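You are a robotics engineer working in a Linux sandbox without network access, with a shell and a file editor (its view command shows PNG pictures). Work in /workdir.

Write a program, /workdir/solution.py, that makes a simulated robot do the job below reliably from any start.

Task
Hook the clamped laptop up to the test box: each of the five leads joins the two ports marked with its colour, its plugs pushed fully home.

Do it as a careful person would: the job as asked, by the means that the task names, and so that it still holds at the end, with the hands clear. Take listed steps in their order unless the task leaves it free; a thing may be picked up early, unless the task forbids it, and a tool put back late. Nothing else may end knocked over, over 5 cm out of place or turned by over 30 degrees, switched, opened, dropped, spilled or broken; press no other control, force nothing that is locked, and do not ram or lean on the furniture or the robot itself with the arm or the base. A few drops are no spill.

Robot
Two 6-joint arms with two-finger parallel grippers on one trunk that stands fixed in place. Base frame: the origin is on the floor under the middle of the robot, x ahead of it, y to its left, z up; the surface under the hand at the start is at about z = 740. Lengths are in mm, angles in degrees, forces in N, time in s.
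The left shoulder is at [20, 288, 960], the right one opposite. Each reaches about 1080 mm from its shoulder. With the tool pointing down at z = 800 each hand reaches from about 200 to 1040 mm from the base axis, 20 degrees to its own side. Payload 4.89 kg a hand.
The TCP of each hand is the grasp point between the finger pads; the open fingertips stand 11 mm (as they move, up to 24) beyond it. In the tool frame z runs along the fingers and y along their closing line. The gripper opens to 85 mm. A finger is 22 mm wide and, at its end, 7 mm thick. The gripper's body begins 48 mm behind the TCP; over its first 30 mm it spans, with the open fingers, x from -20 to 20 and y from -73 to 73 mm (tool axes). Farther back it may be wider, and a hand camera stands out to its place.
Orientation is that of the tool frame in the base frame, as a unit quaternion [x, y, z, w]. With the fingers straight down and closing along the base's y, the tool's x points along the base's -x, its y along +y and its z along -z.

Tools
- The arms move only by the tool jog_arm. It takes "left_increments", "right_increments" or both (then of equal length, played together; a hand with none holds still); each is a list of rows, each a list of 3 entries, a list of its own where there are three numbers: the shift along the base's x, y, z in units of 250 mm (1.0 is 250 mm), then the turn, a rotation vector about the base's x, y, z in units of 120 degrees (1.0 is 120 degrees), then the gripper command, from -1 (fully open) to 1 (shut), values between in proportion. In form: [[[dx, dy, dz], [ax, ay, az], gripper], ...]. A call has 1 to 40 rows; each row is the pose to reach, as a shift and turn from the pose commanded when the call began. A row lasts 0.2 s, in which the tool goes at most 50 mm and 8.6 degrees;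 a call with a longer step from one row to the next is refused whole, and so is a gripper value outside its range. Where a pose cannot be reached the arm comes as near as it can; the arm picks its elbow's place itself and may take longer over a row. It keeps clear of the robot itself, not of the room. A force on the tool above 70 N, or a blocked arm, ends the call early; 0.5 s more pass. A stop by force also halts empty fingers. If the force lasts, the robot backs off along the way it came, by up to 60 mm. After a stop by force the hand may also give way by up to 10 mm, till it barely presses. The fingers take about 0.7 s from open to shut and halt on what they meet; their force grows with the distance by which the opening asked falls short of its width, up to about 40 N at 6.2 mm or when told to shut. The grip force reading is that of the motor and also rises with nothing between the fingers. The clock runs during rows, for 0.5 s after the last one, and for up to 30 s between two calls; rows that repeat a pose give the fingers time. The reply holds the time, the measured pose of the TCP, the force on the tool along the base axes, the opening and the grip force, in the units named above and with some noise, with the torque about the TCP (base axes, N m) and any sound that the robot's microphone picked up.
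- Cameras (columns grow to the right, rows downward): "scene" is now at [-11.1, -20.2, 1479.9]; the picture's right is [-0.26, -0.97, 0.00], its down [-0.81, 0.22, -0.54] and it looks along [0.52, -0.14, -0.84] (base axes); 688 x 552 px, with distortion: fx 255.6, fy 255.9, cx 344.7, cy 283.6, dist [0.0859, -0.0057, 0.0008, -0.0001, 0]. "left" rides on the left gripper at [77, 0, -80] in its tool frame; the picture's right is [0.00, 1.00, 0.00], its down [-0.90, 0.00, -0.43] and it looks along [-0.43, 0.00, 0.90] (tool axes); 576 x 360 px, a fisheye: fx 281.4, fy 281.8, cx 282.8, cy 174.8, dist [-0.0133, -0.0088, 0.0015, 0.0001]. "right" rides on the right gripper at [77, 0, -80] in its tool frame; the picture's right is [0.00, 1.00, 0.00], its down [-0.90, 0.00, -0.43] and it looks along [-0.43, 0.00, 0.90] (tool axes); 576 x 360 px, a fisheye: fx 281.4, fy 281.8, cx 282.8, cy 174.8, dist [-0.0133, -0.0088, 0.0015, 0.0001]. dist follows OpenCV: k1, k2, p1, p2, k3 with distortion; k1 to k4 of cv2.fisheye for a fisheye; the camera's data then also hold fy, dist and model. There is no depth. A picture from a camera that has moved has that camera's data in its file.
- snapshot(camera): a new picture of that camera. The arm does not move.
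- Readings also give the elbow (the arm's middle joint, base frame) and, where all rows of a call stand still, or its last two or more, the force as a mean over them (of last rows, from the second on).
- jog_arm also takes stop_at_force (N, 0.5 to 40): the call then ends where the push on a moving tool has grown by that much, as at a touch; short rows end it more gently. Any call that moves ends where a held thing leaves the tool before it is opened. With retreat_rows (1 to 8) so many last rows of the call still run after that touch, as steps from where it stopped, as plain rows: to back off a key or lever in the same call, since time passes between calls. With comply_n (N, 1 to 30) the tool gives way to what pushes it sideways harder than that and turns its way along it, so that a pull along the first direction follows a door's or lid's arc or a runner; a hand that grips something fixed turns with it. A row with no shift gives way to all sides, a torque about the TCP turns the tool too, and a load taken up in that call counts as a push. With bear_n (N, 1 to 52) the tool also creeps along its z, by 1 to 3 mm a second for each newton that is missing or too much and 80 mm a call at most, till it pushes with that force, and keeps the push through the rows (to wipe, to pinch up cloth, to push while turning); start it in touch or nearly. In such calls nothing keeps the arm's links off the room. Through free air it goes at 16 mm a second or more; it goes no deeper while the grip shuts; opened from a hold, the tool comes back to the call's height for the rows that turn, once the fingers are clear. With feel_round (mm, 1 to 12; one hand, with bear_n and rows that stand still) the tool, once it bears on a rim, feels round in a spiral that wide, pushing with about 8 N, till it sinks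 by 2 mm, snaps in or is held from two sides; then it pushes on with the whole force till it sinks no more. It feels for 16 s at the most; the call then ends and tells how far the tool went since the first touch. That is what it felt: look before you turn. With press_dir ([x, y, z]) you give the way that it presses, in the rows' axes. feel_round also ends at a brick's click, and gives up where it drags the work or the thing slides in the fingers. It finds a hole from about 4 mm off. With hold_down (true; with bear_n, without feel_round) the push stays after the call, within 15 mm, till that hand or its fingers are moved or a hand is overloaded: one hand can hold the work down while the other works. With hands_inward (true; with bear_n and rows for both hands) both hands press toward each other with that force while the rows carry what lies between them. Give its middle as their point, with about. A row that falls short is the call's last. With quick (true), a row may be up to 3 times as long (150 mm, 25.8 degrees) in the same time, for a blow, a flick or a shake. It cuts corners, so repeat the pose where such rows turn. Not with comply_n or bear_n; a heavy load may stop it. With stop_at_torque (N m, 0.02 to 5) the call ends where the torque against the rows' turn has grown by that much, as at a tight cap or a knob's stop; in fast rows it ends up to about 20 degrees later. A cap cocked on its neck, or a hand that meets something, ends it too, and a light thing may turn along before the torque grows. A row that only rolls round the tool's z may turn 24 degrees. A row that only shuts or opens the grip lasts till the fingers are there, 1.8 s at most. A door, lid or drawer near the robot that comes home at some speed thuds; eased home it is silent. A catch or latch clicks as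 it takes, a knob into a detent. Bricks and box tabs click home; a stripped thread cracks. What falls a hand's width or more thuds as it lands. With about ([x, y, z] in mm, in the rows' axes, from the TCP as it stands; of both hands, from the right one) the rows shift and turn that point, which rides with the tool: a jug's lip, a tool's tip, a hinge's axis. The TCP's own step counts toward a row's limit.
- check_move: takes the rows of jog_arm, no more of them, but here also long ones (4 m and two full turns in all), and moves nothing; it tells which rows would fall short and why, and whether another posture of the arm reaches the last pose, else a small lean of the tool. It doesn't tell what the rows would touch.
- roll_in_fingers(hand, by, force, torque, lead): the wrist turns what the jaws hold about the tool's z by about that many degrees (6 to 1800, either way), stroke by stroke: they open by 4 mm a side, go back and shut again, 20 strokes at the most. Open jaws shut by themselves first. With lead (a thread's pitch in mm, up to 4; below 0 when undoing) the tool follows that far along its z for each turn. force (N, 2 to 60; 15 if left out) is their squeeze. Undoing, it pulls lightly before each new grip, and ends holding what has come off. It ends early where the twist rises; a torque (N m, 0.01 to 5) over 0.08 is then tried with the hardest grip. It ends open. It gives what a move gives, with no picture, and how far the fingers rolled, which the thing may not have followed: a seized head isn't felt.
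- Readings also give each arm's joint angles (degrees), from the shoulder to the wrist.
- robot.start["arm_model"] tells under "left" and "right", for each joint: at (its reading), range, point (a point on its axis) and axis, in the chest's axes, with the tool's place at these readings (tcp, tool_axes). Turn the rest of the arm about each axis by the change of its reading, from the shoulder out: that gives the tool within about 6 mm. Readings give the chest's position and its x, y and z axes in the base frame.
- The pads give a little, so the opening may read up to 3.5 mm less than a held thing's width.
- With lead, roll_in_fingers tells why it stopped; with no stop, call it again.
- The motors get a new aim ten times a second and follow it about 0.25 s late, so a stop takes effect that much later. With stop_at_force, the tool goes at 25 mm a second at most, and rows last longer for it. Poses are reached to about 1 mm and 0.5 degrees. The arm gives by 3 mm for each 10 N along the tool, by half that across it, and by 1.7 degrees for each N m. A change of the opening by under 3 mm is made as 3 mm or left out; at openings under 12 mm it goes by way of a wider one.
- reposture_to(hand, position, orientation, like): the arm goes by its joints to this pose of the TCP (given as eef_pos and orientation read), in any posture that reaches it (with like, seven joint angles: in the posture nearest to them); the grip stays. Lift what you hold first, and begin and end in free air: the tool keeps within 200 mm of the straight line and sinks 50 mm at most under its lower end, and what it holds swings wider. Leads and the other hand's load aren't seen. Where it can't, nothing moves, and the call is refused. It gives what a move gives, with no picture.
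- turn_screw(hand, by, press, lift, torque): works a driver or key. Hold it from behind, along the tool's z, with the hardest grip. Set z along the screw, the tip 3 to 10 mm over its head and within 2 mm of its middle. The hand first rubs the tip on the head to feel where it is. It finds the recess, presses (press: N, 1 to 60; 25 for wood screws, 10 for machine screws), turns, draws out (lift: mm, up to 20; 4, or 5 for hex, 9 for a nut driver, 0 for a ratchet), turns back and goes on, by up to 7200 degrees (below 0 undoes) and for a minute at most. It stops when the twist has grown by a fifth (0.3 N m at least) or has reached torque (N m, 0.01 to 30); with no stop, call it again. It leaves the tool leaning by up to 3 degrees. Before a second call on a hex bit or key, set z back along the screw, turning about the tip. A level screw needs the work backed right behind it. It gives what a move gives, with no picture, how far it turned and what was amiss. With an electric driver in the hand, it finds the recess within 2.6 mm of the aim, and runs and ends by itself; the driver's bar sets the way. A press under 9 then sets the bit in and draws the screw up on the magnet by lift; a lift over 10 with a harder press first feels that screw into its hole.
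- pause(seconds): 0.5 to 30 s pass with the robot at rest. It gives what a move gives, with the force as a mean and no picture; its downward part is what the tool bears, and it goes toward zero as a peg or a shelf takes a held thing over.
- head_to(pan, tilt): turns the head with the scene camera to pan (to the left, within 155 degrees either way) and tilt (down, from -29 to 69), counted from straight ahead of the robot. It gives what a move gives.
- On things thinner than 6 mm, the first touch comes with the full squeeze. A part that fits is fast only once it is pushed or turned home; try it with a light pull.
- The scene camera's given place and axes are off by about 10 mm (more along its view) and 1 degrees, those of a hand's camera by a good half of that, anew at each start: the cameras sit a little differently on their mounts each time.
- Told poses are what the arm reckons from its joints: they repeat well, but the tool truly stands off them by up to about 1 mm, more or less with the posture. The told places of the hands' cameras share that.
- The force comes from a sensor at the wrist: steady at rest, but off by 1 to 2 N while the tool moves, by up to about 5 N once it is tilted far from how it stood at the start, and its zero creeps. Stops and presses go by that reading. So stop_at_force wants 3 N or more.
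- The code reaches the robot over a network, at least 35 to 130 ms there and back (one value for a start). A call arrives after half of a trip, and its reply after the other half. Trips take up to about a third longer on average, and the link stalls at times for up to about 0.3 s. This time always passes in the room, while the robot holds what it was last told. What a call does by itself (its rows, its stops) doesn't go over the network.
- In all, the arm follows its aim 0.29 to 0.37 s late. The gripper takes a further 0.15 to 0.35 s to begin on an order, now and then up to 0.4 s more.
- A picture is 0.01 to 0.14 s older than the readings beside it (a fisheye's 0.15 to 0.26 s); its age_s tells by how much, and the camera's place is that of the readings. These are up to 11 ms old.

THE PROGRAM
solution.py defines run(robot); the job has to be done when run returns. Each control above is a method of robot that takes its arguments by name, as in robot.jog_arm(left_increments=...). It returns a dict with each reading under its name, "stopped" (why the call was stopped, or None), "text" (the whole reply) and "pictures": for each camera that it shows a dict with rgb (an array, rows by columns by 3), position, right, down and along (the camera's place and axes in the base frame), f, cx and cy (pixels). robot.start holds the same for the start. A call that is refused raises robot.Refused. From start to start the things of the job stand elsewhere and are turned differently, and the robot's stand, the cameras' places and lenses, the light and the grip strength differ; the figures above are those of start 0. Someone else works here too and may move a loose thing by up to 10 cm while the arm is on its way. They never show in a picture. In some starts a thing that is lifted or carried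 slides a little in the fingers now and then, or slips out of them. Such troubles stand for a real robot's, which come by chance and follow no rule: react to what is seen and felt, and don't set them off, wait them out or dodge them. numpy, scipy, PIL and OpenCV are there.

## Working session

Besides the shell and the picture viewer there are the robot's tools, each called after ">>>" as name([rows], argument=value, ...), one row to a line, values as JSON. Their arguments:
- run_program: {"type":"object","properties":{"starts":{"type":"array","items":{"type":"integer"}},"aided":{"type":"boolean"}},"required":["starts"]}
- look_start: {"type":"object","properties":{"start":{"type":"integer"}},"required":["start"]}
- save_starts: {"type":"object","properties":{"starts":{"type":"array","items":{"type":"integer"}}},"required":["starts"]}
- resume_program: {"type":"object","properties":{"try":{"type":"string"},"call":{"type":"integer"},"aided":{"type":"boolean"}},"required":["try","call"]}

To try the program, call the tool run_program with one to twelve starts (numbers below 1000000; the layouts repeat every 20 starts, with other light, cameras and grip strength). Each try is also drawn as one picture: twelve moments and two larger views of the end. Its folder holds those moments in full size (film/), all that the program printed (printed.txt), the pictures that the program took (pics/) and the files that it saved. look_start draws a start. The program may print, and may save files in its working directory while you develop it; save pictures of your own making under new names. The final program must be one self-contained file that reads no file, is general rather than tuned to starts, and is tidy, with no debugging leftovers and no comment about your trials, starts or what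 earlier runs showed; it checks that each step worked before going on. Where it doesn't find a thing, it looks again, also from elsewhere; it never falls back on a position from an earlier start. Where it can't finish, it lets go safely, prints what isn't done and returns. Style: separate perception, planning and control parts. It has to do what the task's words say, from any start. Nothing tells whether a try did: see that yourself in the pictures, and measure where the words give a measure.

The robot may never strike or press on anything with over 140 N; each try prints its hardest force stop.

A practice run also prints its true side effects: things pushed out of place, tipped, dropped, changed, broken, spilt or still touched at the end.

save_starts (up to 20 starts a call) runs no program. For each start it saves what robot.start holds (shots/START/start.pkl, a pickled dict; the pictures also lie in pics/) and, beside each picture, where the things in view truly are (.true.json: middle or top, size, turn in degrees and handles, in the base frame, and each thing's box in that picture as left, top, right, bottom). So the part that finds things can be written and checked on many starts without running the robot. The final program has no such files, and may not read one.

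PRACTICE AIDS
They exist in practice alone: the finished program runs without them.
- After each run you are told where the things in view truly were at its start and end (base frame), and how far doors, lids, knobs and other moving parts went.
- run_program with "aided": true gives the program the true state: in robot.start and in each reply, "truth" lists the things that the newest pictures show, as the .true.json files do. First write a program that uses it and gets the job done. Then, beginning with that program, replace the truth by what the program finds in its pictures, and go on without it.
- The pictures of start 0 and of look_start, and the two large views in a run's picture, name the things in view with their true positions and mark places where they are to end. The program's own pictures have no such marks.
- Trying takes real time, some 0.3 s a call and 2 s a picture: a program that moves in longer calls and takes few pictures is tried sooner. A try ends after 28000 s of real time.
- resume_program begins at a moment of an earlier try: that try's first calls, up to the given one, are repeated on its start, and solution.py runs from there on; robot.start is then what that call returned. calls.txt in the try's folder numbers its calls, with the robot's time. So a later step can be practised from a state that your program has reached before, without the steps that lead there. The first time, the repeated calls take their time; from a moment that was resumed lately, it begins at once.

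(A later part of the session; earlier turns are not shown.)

View /workdir/tmp/a.png

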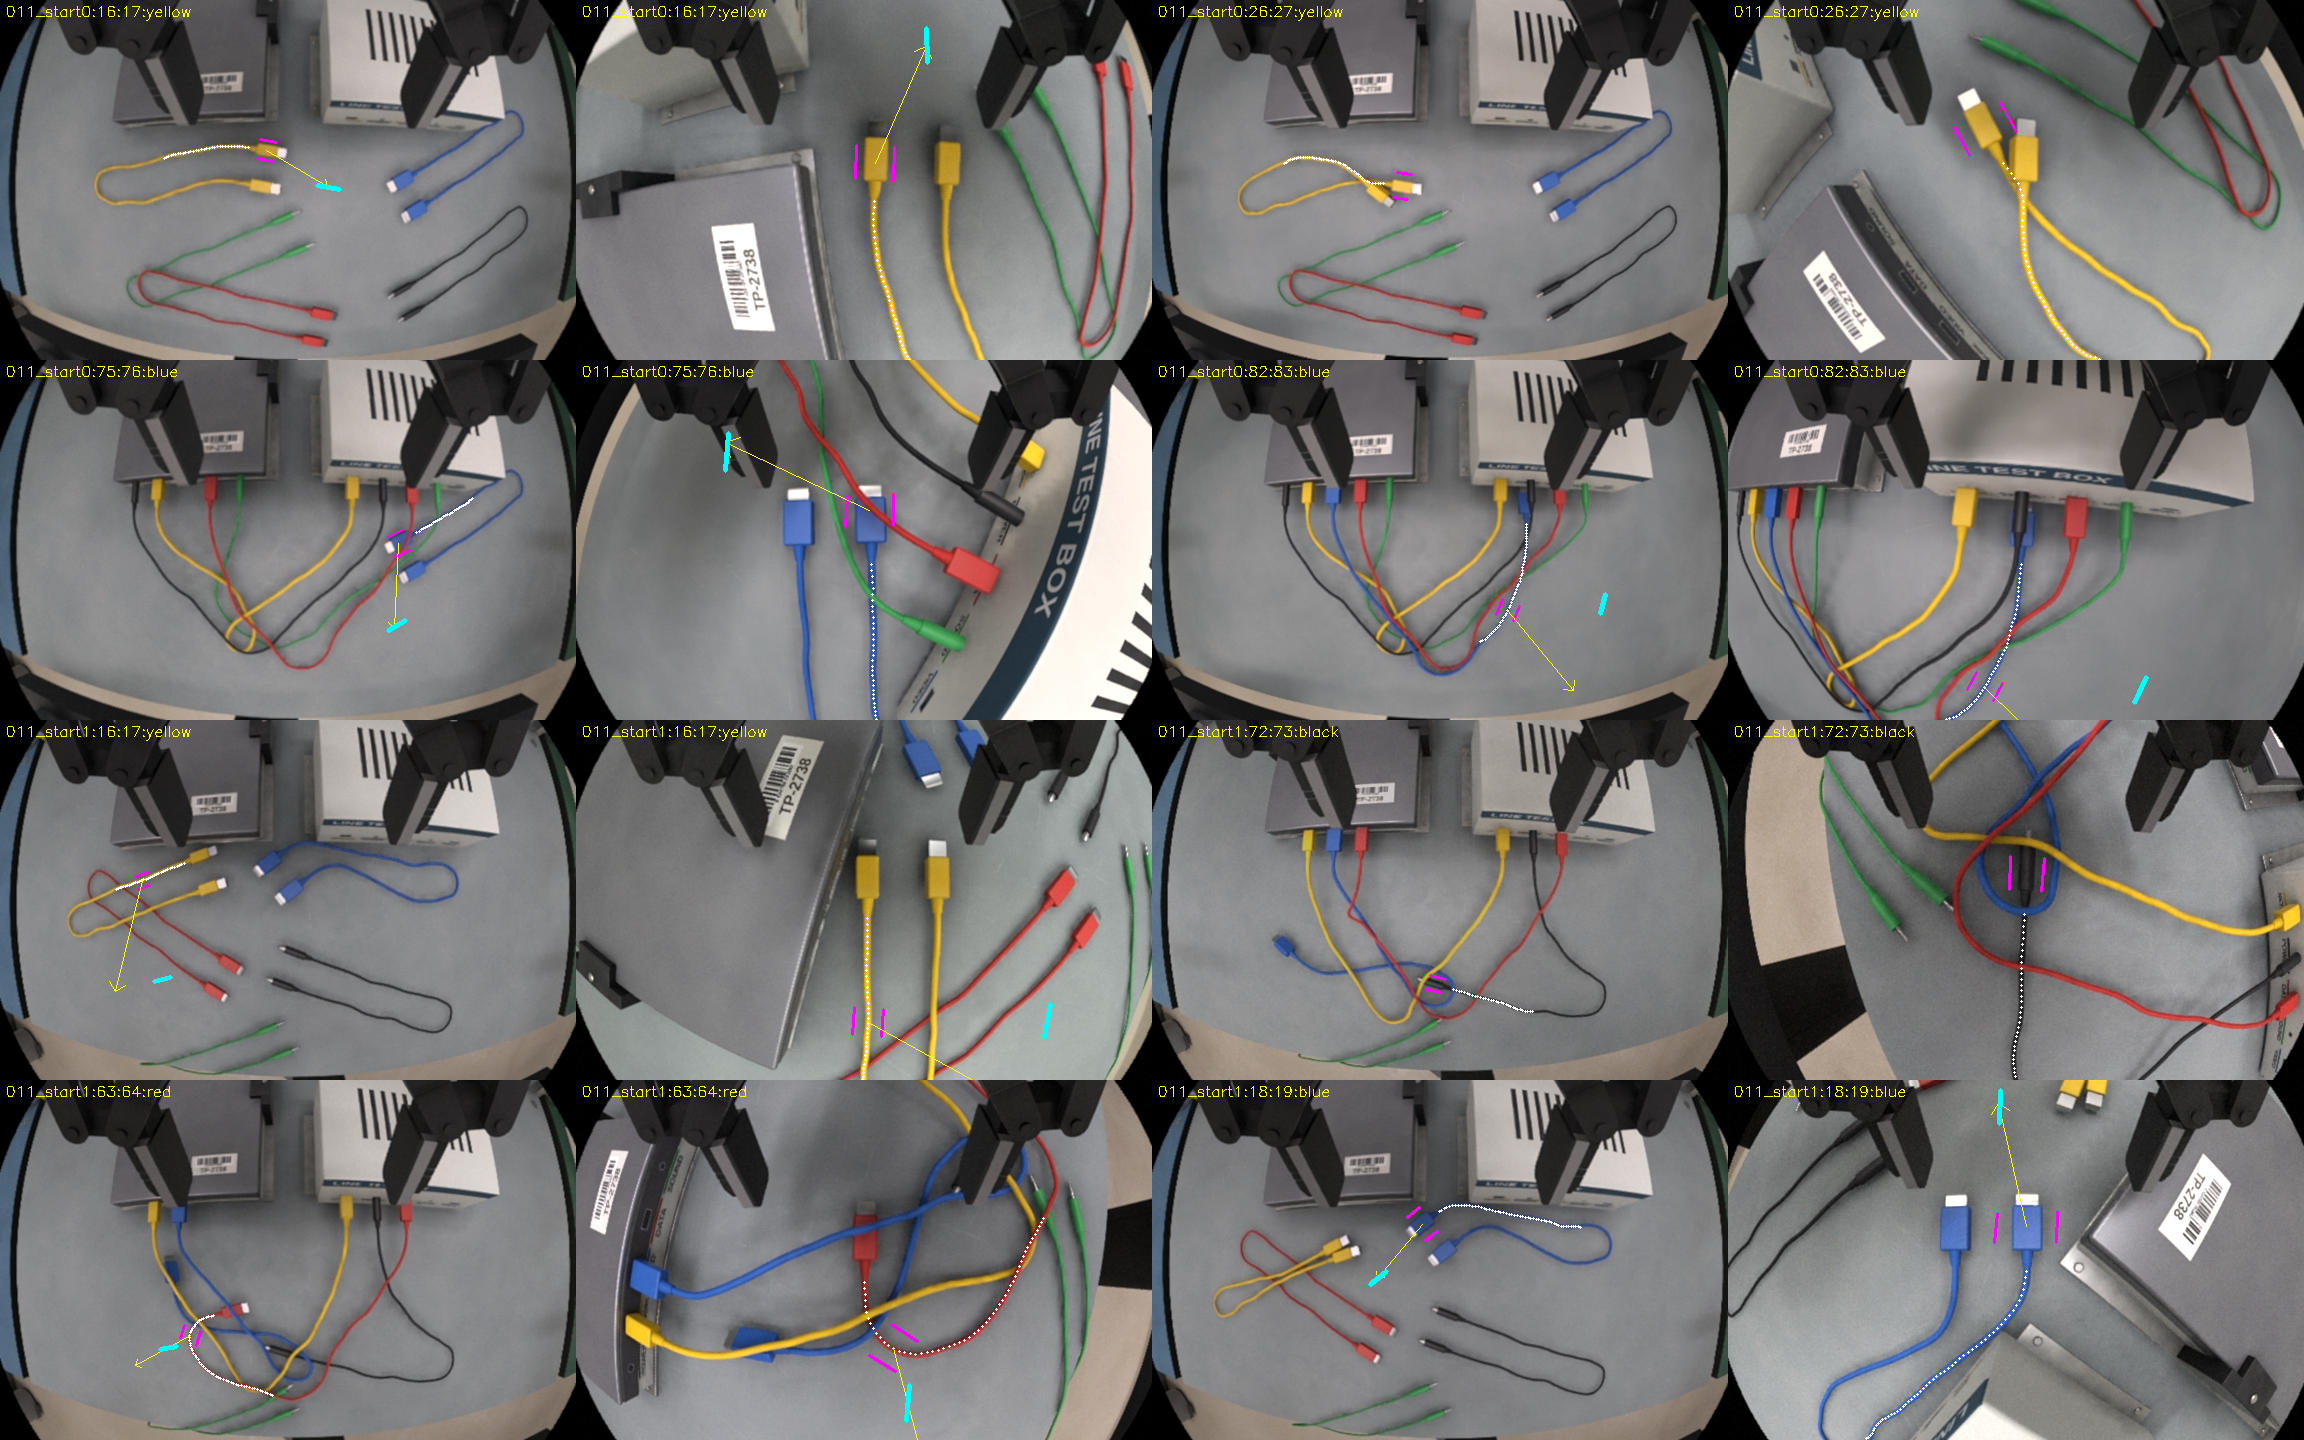

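>>> run_program(starts=[0,1,2,3,4,5,6,7,8,9,10,11], aided=true)

```text
start 0: the program ran to its end; ended at 645 s after 416 calls; force stops 0; side effects: none; picture: runs/012_start0/film.png
truly, at the start (base frame, mm): black power lead middle [367.0, -383.0, 743.0]; black power plug middle [318.0, -230.0, 745.0], turned 26.0 degrees; black power plug middle [275.0, -251.0, 745.0], turned 26.0 degrees; yellow network lead middle [482.0, 127.0, 743.0]; yellow network plug middle [516.0, -35.0, 746.0], turned 171.0 degrees; yellow network plug middle [469.0, -27.0, 746.0], turned 171.0 degrees; blue video lead middle [533.0, -372.0, 743.0]; blue video plug middle [480.0, -222.0, 745.0], turned 28.0 degrees; blue video plug middle [437.0, -244.0, 745.0], turned 28.0 degrees; red data lead middle [295.0, 50.0, 744.0]; red data plug middle [286.0, -110.0, 744.0], turned 165.0 degrees; red data plug middle [239.0, -99.0, 744.0], turned 166.0 degrees; green sound lead middle [340.0, 81.0, 742.0]; green sound plug middle [427.0, -56.0, 745.0], turned -156.0 degrees; green sound plug middle [383.0, -76.0, 745.0], turned -156.0 degrees
truly, at the end (base frame, mm): black power lead middle [408.0, -12.0, 761.0]; black power plug middle [540.0, -180.0, 782.0], turned -90.0 degrees; black power plug middle [540.0, 151.0, 782.0], turned -90.0 degrees; yellow network lead middle [399.0, -31.0, 757.0]; yellow network plug middle [541.0, 113.0, 782.0], turned -88.0 degrees; yellow network plug middle [542.0, -140.0, 782.0], turned -91.0 degrees; blue video lead middle [417.0, -112.0, 761.0]; blue video plug middle [539.0, -299.0, 782.0], turned -91.0 degrees; blue video plug middle [539.0, 75.0, 782.0], turned -89.0 degrees; red data lead middle [399.0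, -91.0, 762.0]; red data plug middle [539.0, 37.0, 782.0], turned -90.0 degrees; red data plug middle [539.0, -219.0, 782.0], turned -91.0 degrees; green sound lead middle [411.0, -87.0, 756.0]; green sound plug middle [543.0, -1.0, 782.0], turned -90.0 degrees; green sound plug middle [543.0, -260.0, 782.0], turned -90.0 degrees; label feeder middle [501.0, 820.0, 777.0], turned -90.0 degrees
left: [] turns 14 tugs 4

start 1: the program ran to its end; ended at 466 s after 303 calls; force stops 0; side effects: none; picture: runs/012_start1/film.png
truly, at the start (base frame, mm): black power lead middle [423.0, -64.0, 743.0]; black power plug middle [504.0, 74.0, 745.0], turned -22.0 degrees; black power plug middle [459.0, 92.0, 745.0], turned -22.0 degrees; yellow network lead middle [570.0, 351.0, 745.0]; yellow network plug middle [639.0, 205.0, 746.0], turned -163.0 degrees; yellow network plug middle [593.0, 191.0, 747.0], turned -163.0 degrees; blue video lead middle [616.0, -52.0, 743.0]; blue video plug middle [627.0, 108.0, 745.0], turned 38.0 degrees; blue video plug middle [589.0, 78.0, 745.0], turned 38.0 degrees; red data lead middle [550.0, 313.0, 742.0]; red data plug middle [488.0, 166.0, 744.0], turned 149.0 degrees; red data plug middle [447.0, 191.0, 744.0], turned 149.0 degrees; green sound lead middle [307.0, 247.0, 731.0]; green sound plug middle [391.0, 112.0, 745.0], turned -153.0 degrees; green sound plug middle [348.0, 91.0, 745.0], turned -154.0 degrees
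truly, at the end (base frame, mm): black power lead middle [503.0, 121.0, 753.0]; black power plug middle [640.0, -30.0, 781.0], turned -90.0 degrees; black power plug middle [633.0, 299.0, 746.0], turned -58.0 degrees; yellow network lead middle [501.0, 121.0, 755.0]; yellow network plug middle [642.0, 263.0, 782.0], turned -89.0 degrees; yellow network plug middle [642.0, 10.0, 782.0], turned -89.0 degrees; blue video lead middle [564.0, 43.0, 772.0]; blue video plug middle [639.0, -150.0, 782.0], turned -91.0 degrees; blue video plug middle [639.0, 225.0, 782.0], turned -90.0 degrees; red data lead middle [550.0, 313.0, 742.0]; red data plug middle [488.0, 166.0, 744.0], turned 149.0 degrees; red data plug middle [447.0, 190.0, 744.0], turned 149.0 degrees; green sound lead middle [305.0, 243.0, 729.0]; green sound plug middle [376.0, 103.0, 745.0], turned -149.0 degrees; green sound plug middle [347.0, 91.0, 745.0], turned -153.0 degrees
left: [[laptop, red], [laptop, green], [laptop, black], [box, red], [box, green]] turns 8 tugs 2

start 2: the program ran to its end; ended at 612 s after 373 calls; force stops 0; side effects: none; picture: runs/012_start2/film.png
truly, at the start (base frame, mm): black power lead middle [395.0, -215.0, 745.0]; black power plug middle [366.0, -60.0, 745.0], turned 19.0 degrees; black power plug middle [320.0, -75.0, 745.0], turned 19.0 degrees; yellow network lead middle [457.0, 88.0, 746.0]; yellow network plug middle [485.0, -50.0, 746.0], turned -149.0 degrees; yellow network plug middle [444.0, -75.0, 746.0], turned -149.0 degrees; blue video lead middle [356.0, -442.0, 743.0]; blue video plug middle [425.0, -297.0, 745.0], turned -17.0 degrees; blue video plug middle [379.0, -283.0, 745.0], turned -17.0 degrees; red data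 lead middle [505.0, 201.0, 742.0]; red data plug middle [429.0, 60.0, 744.0], turned 143.0 degrees; red data plug middle [390.0, 89.0, 744.0], turned 143.0 degrees; green sound lead middle [367.0, 197.0, 742.0]; green sound plug middle [335.0, 37.0, 745.0], turned 160.0 degrees; green sound plug middle [289.0, 54.0, 745.0], turned 160.0 degrees
truly, at the end (base frame, mm): black power lead middle [474.0, -51.0, 759.0]; black power plug middle [590.0, -180.0, 782.0], turned -90.0 degrees; black power plug middle [590.0, 151.0, 782.0], turned -89.0 degrees; yellow network lead middle [467.0, 3.0, 757.0]; yellow network plug middle [592.0, 113.0, 782.0], turned -89.0 degrees; yellow network plug middle [592.0, -140.0, 782.0], turned -90.0 degrees; blue video lead middle [470.0, -108.0, 760.0]; blue video plug middle [589.0, -300.0, 782.0], turned -91.0 degrees; blue video plug middle [589.0, 75.0, 782.0], turned -90.0 degrees; red data lead middle [454.0, -62.0, 755.0]; red data plug middle [589.0, 37.0, 782.0], turned -92.0 degrees; red data plug middle [589.0, -220.0, 782.0], turned -91.0 degrees; green sound lead middle [447.0, -123.0, 758.0]; green sound plug middle [593.0, -1.0, 782.0], turned -90.0 degrees; green sound plug middle [593.0, -260.0, 782.0], turned -90.0 degrees
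left: [] turns 13 tugs 2

start 3: the program ran to its end; ended at 715 s after 435 calls; force stops 0; side effects: none; picture: runs/012_start3/film.png
truly, at the start (base frame, mm): black power lead middle [309.0, -88.0, 743.0]; black power plug middle [332.0, 71.0, 745.0], turned 0.0 degrees; black power plug middle [284.0, 70.0, 745.0], turned 0.0 degrees; yellow network lead middle [546.0, 249.0, 743.0]; yellow network plug middle [599.0, 97.0, 746.0], turned -170.0 degrees; yellow network plug middle [554.0, 88.0, 746.0], turned -169.0 degrees; blue video lead middle [517.0, -204.0, 743.0]; blue video plug middle [480.0, -49.0, 745.0], turned 22.0 degrees; blue video plug middle [436.0, -66.0, 745.0], turned 22.0 degrees; red data lead middle [397.0, 248.0, 742.0]; red data plug middle [420.0, 116.0, 744.0], turned -145.0 degrees; red data plug middle [381.0, 88.0, 744.0], turned -145.0 degrees; green sound lead middle [367.0, 395.0, 742.0]; green sound plug middle [372.0, 232.0, 745.0], turned 173.0 degrees; green sound plug middle [324.0, 238.0, 745.0], turned 173.0 degrees
truly, at the end (base frame, mm): black power lead middle [458.0, 136.0, 764.0]; black power plug middle [590.0, -30.0, 782.0], turned -90.0 degrees; black power plug middle [590.0, 301.0, 782.0], turned -90.0 degrees; yellow network lead middle [446.0, 133.0, 757.0]; yellow network plug middle [591.0, 263.0, 782.0], turned -89.0 degrees; yellow network plug middle [592.0, 10.0, 782.0], turned -91.0 degrees; blue video lead middle [496.0, 20.0, 763.0]; blue video plug middle [589.0, -150.0, 781.0], turned -91.0 degrees; blue video plug middle [588.0, 224.0, 782.0], turned -86.0 degrees; red data lead middle [456.0, 89.0, 754.0]; red data plug middle [589.0, 187.0, 781.0], turned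 -90.0 degrees; red data plug middle [589.0, -70.0, 782.0], turned -90.0 degrees; green sound lead middle [448.0, 23.0, 757.0]; green sound plug middle [593.0, 149.0, 782.0], turned -90.0 degrees; green sound plug middle [593.0, -110.0, 782.0], turned -90.0 degrees; slim battery pack middle [440.0, -743.0, 756.0], turned -90.0 degrees
left: [] turns 13 tugs 2

start 4: the program ran to its end; ended at 832 s after 484 calls; force stops 0; side effects: none; picture: runs/012_start4/film.png
truly, at the start (base frame, mm): black power lead middle [384.0, -288.0, 743.0]; black power plug middle [365.0, -129.0, 745.0], turned 15.0 degrees; black power plug middle [319.0, -142.0, 745.0], turned 15.0 degrees; yellow network lead middle [559.0, 152.0, 743.0]; yellow network plug middle [520.0, -5.0, 746.0], turned 157.0 degrees; yellow network plug middle [476.0, 13.0, 746.0], turned 157.0 degrees; blue video lead middle [562.0, -390.0, 743.0]; blue video plug middle [547.0, -231.0, 745.0], turned 14.0 degrees; blue video plug middle [500.0, -242.0, 745.0], turned 14.0 degrees; red data lead middle [414.0, 95.0, 742.0]; red data plug middle [430.0, -64.0, 744.0], turned 177.0 degrees; red data plug middle [382.0, -61.0, 744.0], turned 177.0 degrees; green sound lead middle [320.0, 189.0, 742.0]; green sound plug middle [338.0, 27.0, 745.0], turned 178.0 degrees; green sound plug middle [290.0, 29.0, 745.0], turned 178.0 degrees
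truly, at the end (base frame, mm): black power lead middle [458.0, -16.0, 758.0]; black power plug middle [590.0, -180.0, 782.0], turned -90.0 degrees; black power plug middle [589.0, 151.0, 781.0], turned -88.0 degrees; yellow network lead middle [493.0, 41.0, 762.0]; yellow network plug middle [592.0, 113.0, 783.0], turned -91.0 degrees; yellow network plug middle [592.0, -139.0, 782.0], turned -92.0 degrees; blue video lead middle [467.0, -106.0, 756.0]; blue video plug middle [589.0, -300.0, 781.0], turned -90.0 degrees; blue video plug middle [589.0, 75.0, 781.0], turned -89.0 degrees; red data lead middle [517.0, -34.0, 775.0]; red data plug middle [589.0, -220.0, 782.0], turned -90.0 degrees; red data plug middle [589.0, 37.0, 782.0], turned -90.0 degrees; green sound lead middle [447.0, -124.0, 759.0]; green sound plug middle [593.0, -1.0, 782.0], turned -90.0 degrees; green sound plug middle [593.0, -260.0, 782.0], turned -90.0 degrees
left: [] turns 15 tugs 4

start 5: the program ran to its end; ended at 561 s after 348 calls; force stops 0; side effects: none; picture: runs/012_start5/film.png
truly, at the start (base frame, mm): black power lead middle [311.0, -321.0, 743.0]; black power plug middle [324.0, -161.0, 745.0], turned 4.0 degrees; black power plug middle [276.0, -165.0, 745.0], turned 4.0 degrees; yellow network lead middle [461.0, 206.0, 745.0]; yellow network plug middle [558.0, 78.0, 746.0], turned -150.0 degrees; yellow network plug middle [517.0, 54.0, 746.0], turned -150.0 degrees; blue video lead middle [500.0, -352.0, 743.0]; blue video plug middle [475.0, -194.0, 745.0], turned 18.0 degrees; blue video plug middle [429.0, -208.0, 745.0], turned 18.0 degrees; red data lead middle [415.0, 206.0, 742.0]; red data plug middle [430.0, 47.0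, 744.0], turned 177.0 degrees; red data plug middle [382.0, 49.0, 744.0], turned 176.0 degrees; green sound lead middle [325.0, 126.0, 742.0]; green sound plug middle [341.0, -36.0, 745.0], turned 177.0 degrees; green sound plug middle [293.0, -34.0, 745.0], turned 177.0 degrees
truly, at the end (base frame, mm): black power lead middle [458.0, 34.0, 762.0]; black power plug middle [590.0, -130.0, 781.0], turned -90.0 degrees; black power plug middle [590.0, 201.0, 782.0], turned -90.0 degrees; yellow network lead middle [447.0, 35.0, 757.0]; yellow network plug middle [592.0, 163.0, 782.0], turned -90.0 degrees; yellow network plug middle [592.0, -90.0, 782.0], turned -90.0 degrees; blue video lead middle [467.0, -63.0, 760.0]; blue video plug middle [589.0, -249.0, 782.0], turned -90.0 degrees; blue video plug middle [589.0, 125.0, 782.0], turned -89.0 degrees; red data lead middle [446.0, -38.0, 760.0]; red data plug middle [589.0, 87.0, 782.0], turned -90.0 degrees; red data plug middle [589.0, -169.0, 782.0], turned -91.0 degrees; green sound lead middle [453.0, -72.0, 760.0]; green sound plug middle [593.0, 49.0, 782.0], turned -90.0 degrees; green sound plug middle [593.0, -210.0, 782.0], turned -90.0 degrees; slim battery pack middle [440.0, -843.0, 756.0], turned -90.0 degrees
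left: [] turns 11 tugs 1

start 6: the program ran to its end; ended at 700 s after 437 calls; force stops 0; side effects: none; picture: runs/012_start6/film.png
truly, at the start (base frame, mm): black power lead middle [420.0, -221.0, 743.0]; black power plug middle [342.0, -82.0, 745.0], turned 38.0 degrees; black power plug middle [304.0, -111.0, 745.0], turned 38.0 degrees; yellow network lead middle [497.0, 144.0, 743.0]; yellow network plug middle [535.0, -16.0, 746.0], turned 171.0 degrees; yellow network plug middle [488.0, -9.0, 746.0], turned 171.0 degrees; blue video lead middle [325.0, -413.0, 743.0]; blue video plug middle [365.0, -258.0, 745.0], turned -6.0 degrees; blue video plug middle [317.0, -253.0, 745.0], turned -6.0 degrees; red data lead middle [399.0, 54.0, 743.0]; red data plug middle [464.0, -95.0, 744.0], turned 162.0 degrees; red data plug middle [418.0, -80.0, 744.0], turned 162.0 degrees; green sound lead middle [418.0, 250.0, 742.0]; green sound plug middle [411.0, 87.0, 745.0], turned 169.0 degrees; green sound plug middle [364.0, 97.0, 745.0], turned 170.0 degrees
truly, at the end (base frame, mm): black power lead middle [410.0, -9.0, 762.0]; black power plug middle [540.0, -180.0, 782.0], turned -90.0 degrees; black power plug middle [540.0, 151.0, 782.0], turned -90.0 degrees; yellow network lead middle [398.0, -20.0, 757.0]; yellow network plug middle [542.0, 113.0, 782.0], turned -89.0 degrees; yellow network plug middle [542.0, -140.0, 782.0], turned -91.0 degrees; blue video lead middle [417.0, -113.0, 762.0]; blue video plug middle [539.0, -300.0, 782.0], turned -91.0 degrees; blue video plug middle [539.0, 75.0, 782.0], turned -89.0 degrees; red data lead middle [418.0, -103.0, 756.0]; red data plug middle [539.0, 38.0, 782.0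], turned -91.0 degrees; red data plug middle [539.0, -220.0, 782.0], turned -90.0 degrees; green sound lead middle [398.0, -118.0, 757.0]; green sound plug middle [543.0, -1.0, 782.0], turned -90.0 degrees; green sound plug middle [543.0, -260.0, 782.0], turned -90.0 degrees; label feeder middle [501.0, 820.0, 777.0], turned -90.0 degrees
left: [] turns 15 tugs 4

start 7: the program ran to its end; ended at 1002 s after 613 calls; force stops 0; side effects: none; picture: runs/012_start7/film.png
truly, at the start (base frame, mm): black power lead middle [366.0, -394.0, 743.0]; black power plug middle [396.0, -240.0, 745.0], turned -7.0 degrees; black power plug middle [364.0, -234.0, 745.0], turned -6.0 degrees; yellow network lead middle [606.0, 178.0, 743.0]; yellow network plug middle [600.0, 13.0, 746.0], turned 149.0 degrees; yellow network plug middle [559.0, 38.0, 746.0], turned 149.0 degrees; blue video lead middle [470.0, -273.0, 743.0]; blue video plug middle [578.0, -155.0, 745.0], turned -34.0 degrees; blue video plug middle [538.0, -129.0, 745.0], turned -34.0 degrees; red data lead middle [463.0, 23.0, 744.0]; red data plug middle [380.0, -114.0, 744.0], turned 140.0 degrees; red data plug middle [343.0, -83.0, 744.0], turned 140.0 degrees; green sound lead middle [469.0, 80.0, 742.0]; green sound plug middle [482.0, -83.0, 745.0], turned 175.0 degrees; green sound plug middle [434.0, -79.0, 745.0], turned 176.0 degrees
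truly, at the end (base frame, mm): black power lead middle [509.0, 9.0, 763.0]; black power plug middle [639.0, -179.0, 782.0], turned -93.0 degrees; black power plug middle [639.0, 152.0, 783.0], turned -90.0 degrees; yellow network lead middle [563.0, -94.0, 759.0]; yellow network plug middle [642.0, 113.0, 782.0], turned -88.0 degrees; yellow network plug middle [642.0, -139.0, 782.0], turned -91.0 degrees; blue video lead middle [518.0, -111.0, 756.0]; blue video plug middle [639.0, -299.0, 782.0], turned -91.0 degrees; blue video plug middle [639.0, 75.0, 781.0], turned -90.0 degrees; red data lead middle [521.0, -38.0, 758.0]; red data plug middle [639.0, 38.0, 782.0], turned -91.0 degrees; red data plug middle [639.0, -220.0, 781.0], turned -90.0 degrees; green sound lead middle [536.0, -69.0, 756.0]; green sound plug middle [643.0, -1.0, 782.0], turned -90.0 degrees; green sound plug middle [643.0, -260.0, 782.0], turned -90.0 degrees
left: [] turns 21 tugs 8

start 8: the program ran to its end; ended at 546 s after 340 calls; force stops 0; side effects: none; picture: runs/012_start8/film.png
truly, at the start (base frame, mm): black power lead middle [318.0, -220.0, 743.0]; black power plug middle [384.0, -75.0, 745.0], turned -16.0 degrees; black power plug middle [338.0, -61.0, 745.0], turned -16.0 degrees; yellow network lead middle [507.0, 358.0, 743.0]; yellow network plug middle [530.0, 198.0, 746.0], turned 180.0 degrees; yellow network plug middle [482.0, 198.0, 746.0], turned 180.0 degrees; blue video lead middle [466.0, -111.0, 743.0]; blue video plug middle [464.0, 49.0, 745.0], turned 9.0 degrees; blue video plug middle [417.0, 41.0, 745.0], turned 9.0 degrees; red data lead middle [392.0, 313.0, 742.0]; red data plug middle [430.0, 158.0, 744.0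], turned -175.0 degrees; red data plug middle [382.0, 154.0, 744.0], turned -175.0 degrees; green sound lead middle [272.0, 384.0, 741.0]; green sound plug middle [336.0, 235.0, 745.0], turned -165.0 degrees; green sound plug middle [290.0, 222.0, 745.0], turned -165.0 degrees
truly, at the end (base frame, mm): black power lead middle [458.0, 133.0, 761.0]; black power plug middle [590.0, -30.0, 782.0], turned -90.0 degrees; black power plug middle [589.0, 301.0, 782.0], turned -89.0 degrees; yellow network lead middle [468.0, 82.0, 759.0]; yellow network plug middle [592.0, 263.0, 782.0], turned -89.0 degrees; yellow network plug middle [592.0, 10.0, 782.0], turned -90.0 degrees; blue video lead middle [468.0, 34.0, 760.0]; blue video plug middle [589.0, -149.0, 782.0], turned -90.0 degrees; blue video plug middle [589.0, 225.0, 782.0], turned -88.0 degrees; red data lead middle [447.0, 61.0, 761.0]; red data plug middle [589.0, 187.0, 782.0], turned -90.0 degrees; red data plug middle [589.0, -70.0, 782.0], turned -91.0 degrees; green sound lead middle [446.0, 24.0, 762.0]; green sound plug middle [593.0, 149.0, 782.0], turned -90.0 degrees; green sound plug middle [593.0, -110.0, 782.0], turned -90.0 degrees; slim battery pack middle [440.0, -743.0, 756.0], turned -90.0 degrees
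left: [] turns 10 tugs 0

start 9: the program ran to its end; ended at 570 s after 351 calls; force stops 0; side effects: none; picture: runs/012_start9/film.png
truly, at the start (base frame, mm): black power lead middle [366.0, -225.0, 743.0]; black power plug middle [427.0, -77.0, 745.0], turned -14.0 degrees; black power plug middle [380.0, -66.0, 745.0], turned -14.0 degrees; yellow network lead middle [518.0, 314.0, 744.0]; yellow network plug middle [600.0, 175.0, 746.0], turned -158.0 degrees; yellow network plug middle [555.0, 157.0, 747.0], turned -158.0 degrees; blue video lead middle [489.0, -292.0, 743.0]; blue video plug middle [581.0, -162.0, 745.0], turned -27.0 degrees; blue video plug middle [538.0, -140.0, 745.0], turned -27.0 degrees; red data lead middle [556.0, 186.0, 742.0]; red data plug middle [563.0, 26.0, 744.0], turned 174.0 degrees; red data plug middle [515.0, 31.0, 744.0], turned 174.0 degrees; green sound lead middle [293.0, 183.0, 714.0]; green sound plug middle [393.0, 70.0, 745.0], turned -143.0 degrees; green sound plug middle [354.0, 39.0, 745.0], turned -142.0 degrees
truly, at the end (base frame, mm): black power lead middle [508.0, 82.0, 762.0]; black power plug middle [640.0, -80.0, 782.0], turned -90.0 degrees; black power plug middle [640.0, 251.0, 782.0], turned -90.0 degrees; yellow network lead middle [497.0, 79.0, 757.0]; yellow network plug middle [642.0, 213.0, 782.0], turned -89.0 degrees; yellow network plug middle [642.0, -40.0, 782.0], turned -91.0 degrees; blue video lead middle [518.0, -13.0, 761.0]; blue video plug middle [639.0, -200.0, 782.0], turned -90.0 degrees; blue video plug middle [639.0, 175.0, 782.0], turned -90.0 degrees; red data lead middle [508.0, 46.0, 756.0]; red data plug middle [639.0, 137.0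, 782.0], turned -90.0 degrees; red data plug middle [639.0, -120.0, 782.0], turned -90.0 degrees; green sound lead middle [500.0, -42.0, 761.0]; green sound plug middle [643.0, 99.0, 782.0], turned -90.0 degrees; green sound plug middle [643.0, -160.0, 782.0], turned -90.0 degrees; slim battery pack middle [490.0, -793.0, 756.0], turned -90.0 degrees
left: [] turns 11 tugs 1

start 10: the program ran to its end; ended at 731 s after 431 calls; force stops 0; side effects: none; picture: runs/012_start10/film.png
truly, at the start (base frame, mm): black power lead middle [369.0, -176.0, 743.0]; black power plug middle [369.0, -16.0, 745.0], turned 9.0 degrees; black power plug middle [321.0, -23.0, 745.0], turned 9.0 degrees; yellow network lead middle [512.0, 261.0, 744.0]; yellow network plug middle [544.0, 103.0, 746.0], turned -177.0 degrees; yellow network plug middle [496.0, 100.0, 746.0], turned -177.0 degrees; blue video lead middle [440.0, -215.0, 743.0]; blue video plug middle [460.0, -56.0, 745.0], turned 2.0 degrees; blue video plug middle [412.0, -57.0, 745.0], turned 2.0 degrees; red data lead middle [534.0, 153.0, 742.0]; red data plug middle [547.0, -7.0, 744.0], turned 175.0 degrees; red data plug middle [499.0, -3.0, 744.0], turned 176.0 degrees; green sound lead middle [422.0, 218.0, 742.0]; green sound plug middle [445.0, 57.0, 745.0], turned 179.0 degrees; green sound plug middle [397.0, 58.0, 745.0], turned 179.0 degrees
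truly, at the end (base frame, mm): black power lead middle [458.0, 34.0, 761.0]; black power plug middle [590.0, -130.0, 782.0], turned -90.0 degrees; black power plug middle [590.0, 201.0, 782.0], turned -90.0 degrees; yellow network lead middle [448.0, 31.0, 757.0]; yellow network plug middle [592.0, 163.0, 782.0], turned -89.0 degrees; yellow network plug middle [592.0, -90.0, 782.0], turned -90.0 degrees; blue video lead middle [468.0, -62.0, 759.0]; blue video plug middle [589.0, -250.0, 782.0], turned -91.0 degrees; blue video plug middle [589.0, 125.0, 782.0], turned -90.0 degrees; red data lead middle [485.0, -18.0, 755.0]; red data plug middle [589.0, 87.0, 782.0], turned -90.0 degrees; red data plug middle [589.0, -170.0, 782.0], turned -90.0 degrees; green sound lead middle [495.0, -8.0, 770.0]; green sound plug middle [593.0, 49.0, 782.0], turned -83.0 degrees; green sound plug middle [593.0, -210.0, 782.0], turned -90.0 degrees; slim battery pack middle [440.0, -843.0, 756.0], turned -90.0 degrees
left: [] turns 16 tugs 5

start 11: the program ran to its end; ended at 763 s after 481 calls; force stops 0; side effects: none; picture: runs/012_start11/film.png
truly, at the start (base frame, mm): black power lead middle [358.0, -165.0, 743.0]; black power plug middle [372.0, -5.0, 745.0], turned 4.0 degrees; black power plug middle [324.0, -8.0, 745.0], turned 4.0 degrees; yellow network lead middle [509.0, 140.0, 743.0]; yellow network plug middle [579.0, -7.0, 746.0], turned -163.0 degrees; yellow network plug middle [533.0, -21.0, 746.0], turned -163.0 degrees; blue video lead middle [556.0, -306.0, 743.0]; blue video plug middle [552.0, -146.0, 745.0], turned 10.0 degrees; blue video plug middle [505.0, -154.0, 745.0], turned 10.0 degrees; red data lead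 middle [406.0, 129.0, 742.0]; red data plug middle [461.0, -21.0, 744.0], turned -169.0 degrees; red data plug middle [414.0, -30.0, 744.0], turned -169.0 degrees; green sound lead middle [310.0, 248.0, 742.0]; green sound plug middle [365.0, 95.0, 745.0], turned -168.0 degrees; green sound plug middle [318.0, 86.0, 745.0], turned -168.0 degrees
truly, at the end (base frame, mm): black power lead middle [463.0, 23.0, 758.0]; black power plug middle [590.0, -130.0, 783.0], turned -90.0 degrees; black power plug middle [589.0, 201.0, 782.0], turned -90.0 degrees; yellow network lead middle [447.0, 37.0, 758.0]; yellow network plug middle [592.0, 163.0, 782.0], turned -89.0 degrees; yellow network plug middle [592.0, -90.0, 782.0], turned -91.0 degrees; blue video lead middle [470.0, -68.0, 760.0]; blue video plug middle [589.0, -250.0, 782.0], turned -91.0 degrees; blue video plug middle [589.0, 125.0, 782.0], turned -89.0 degrees; red data lead middle [447.0, -48.0, 758.0]; red data plug middle [589.0, 87.0, 782.0], turned -90.0 degrees; red data plug middle [589.0, -170.0, 782.0], turned -90.0 degrees; green sound lead middle [453.0, -92.0, 759.0]; green sound plug middle [593.0, 49.0, 782.0], turned -90.0 degrees; green sound plug middle [593.0, -210.0, 782.0], turned -90.0 degrees; slim battery pack middle [440.0, -843.0, 756.0], turned -90.0 degrees
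left: [] turns 19 tugs 6
```

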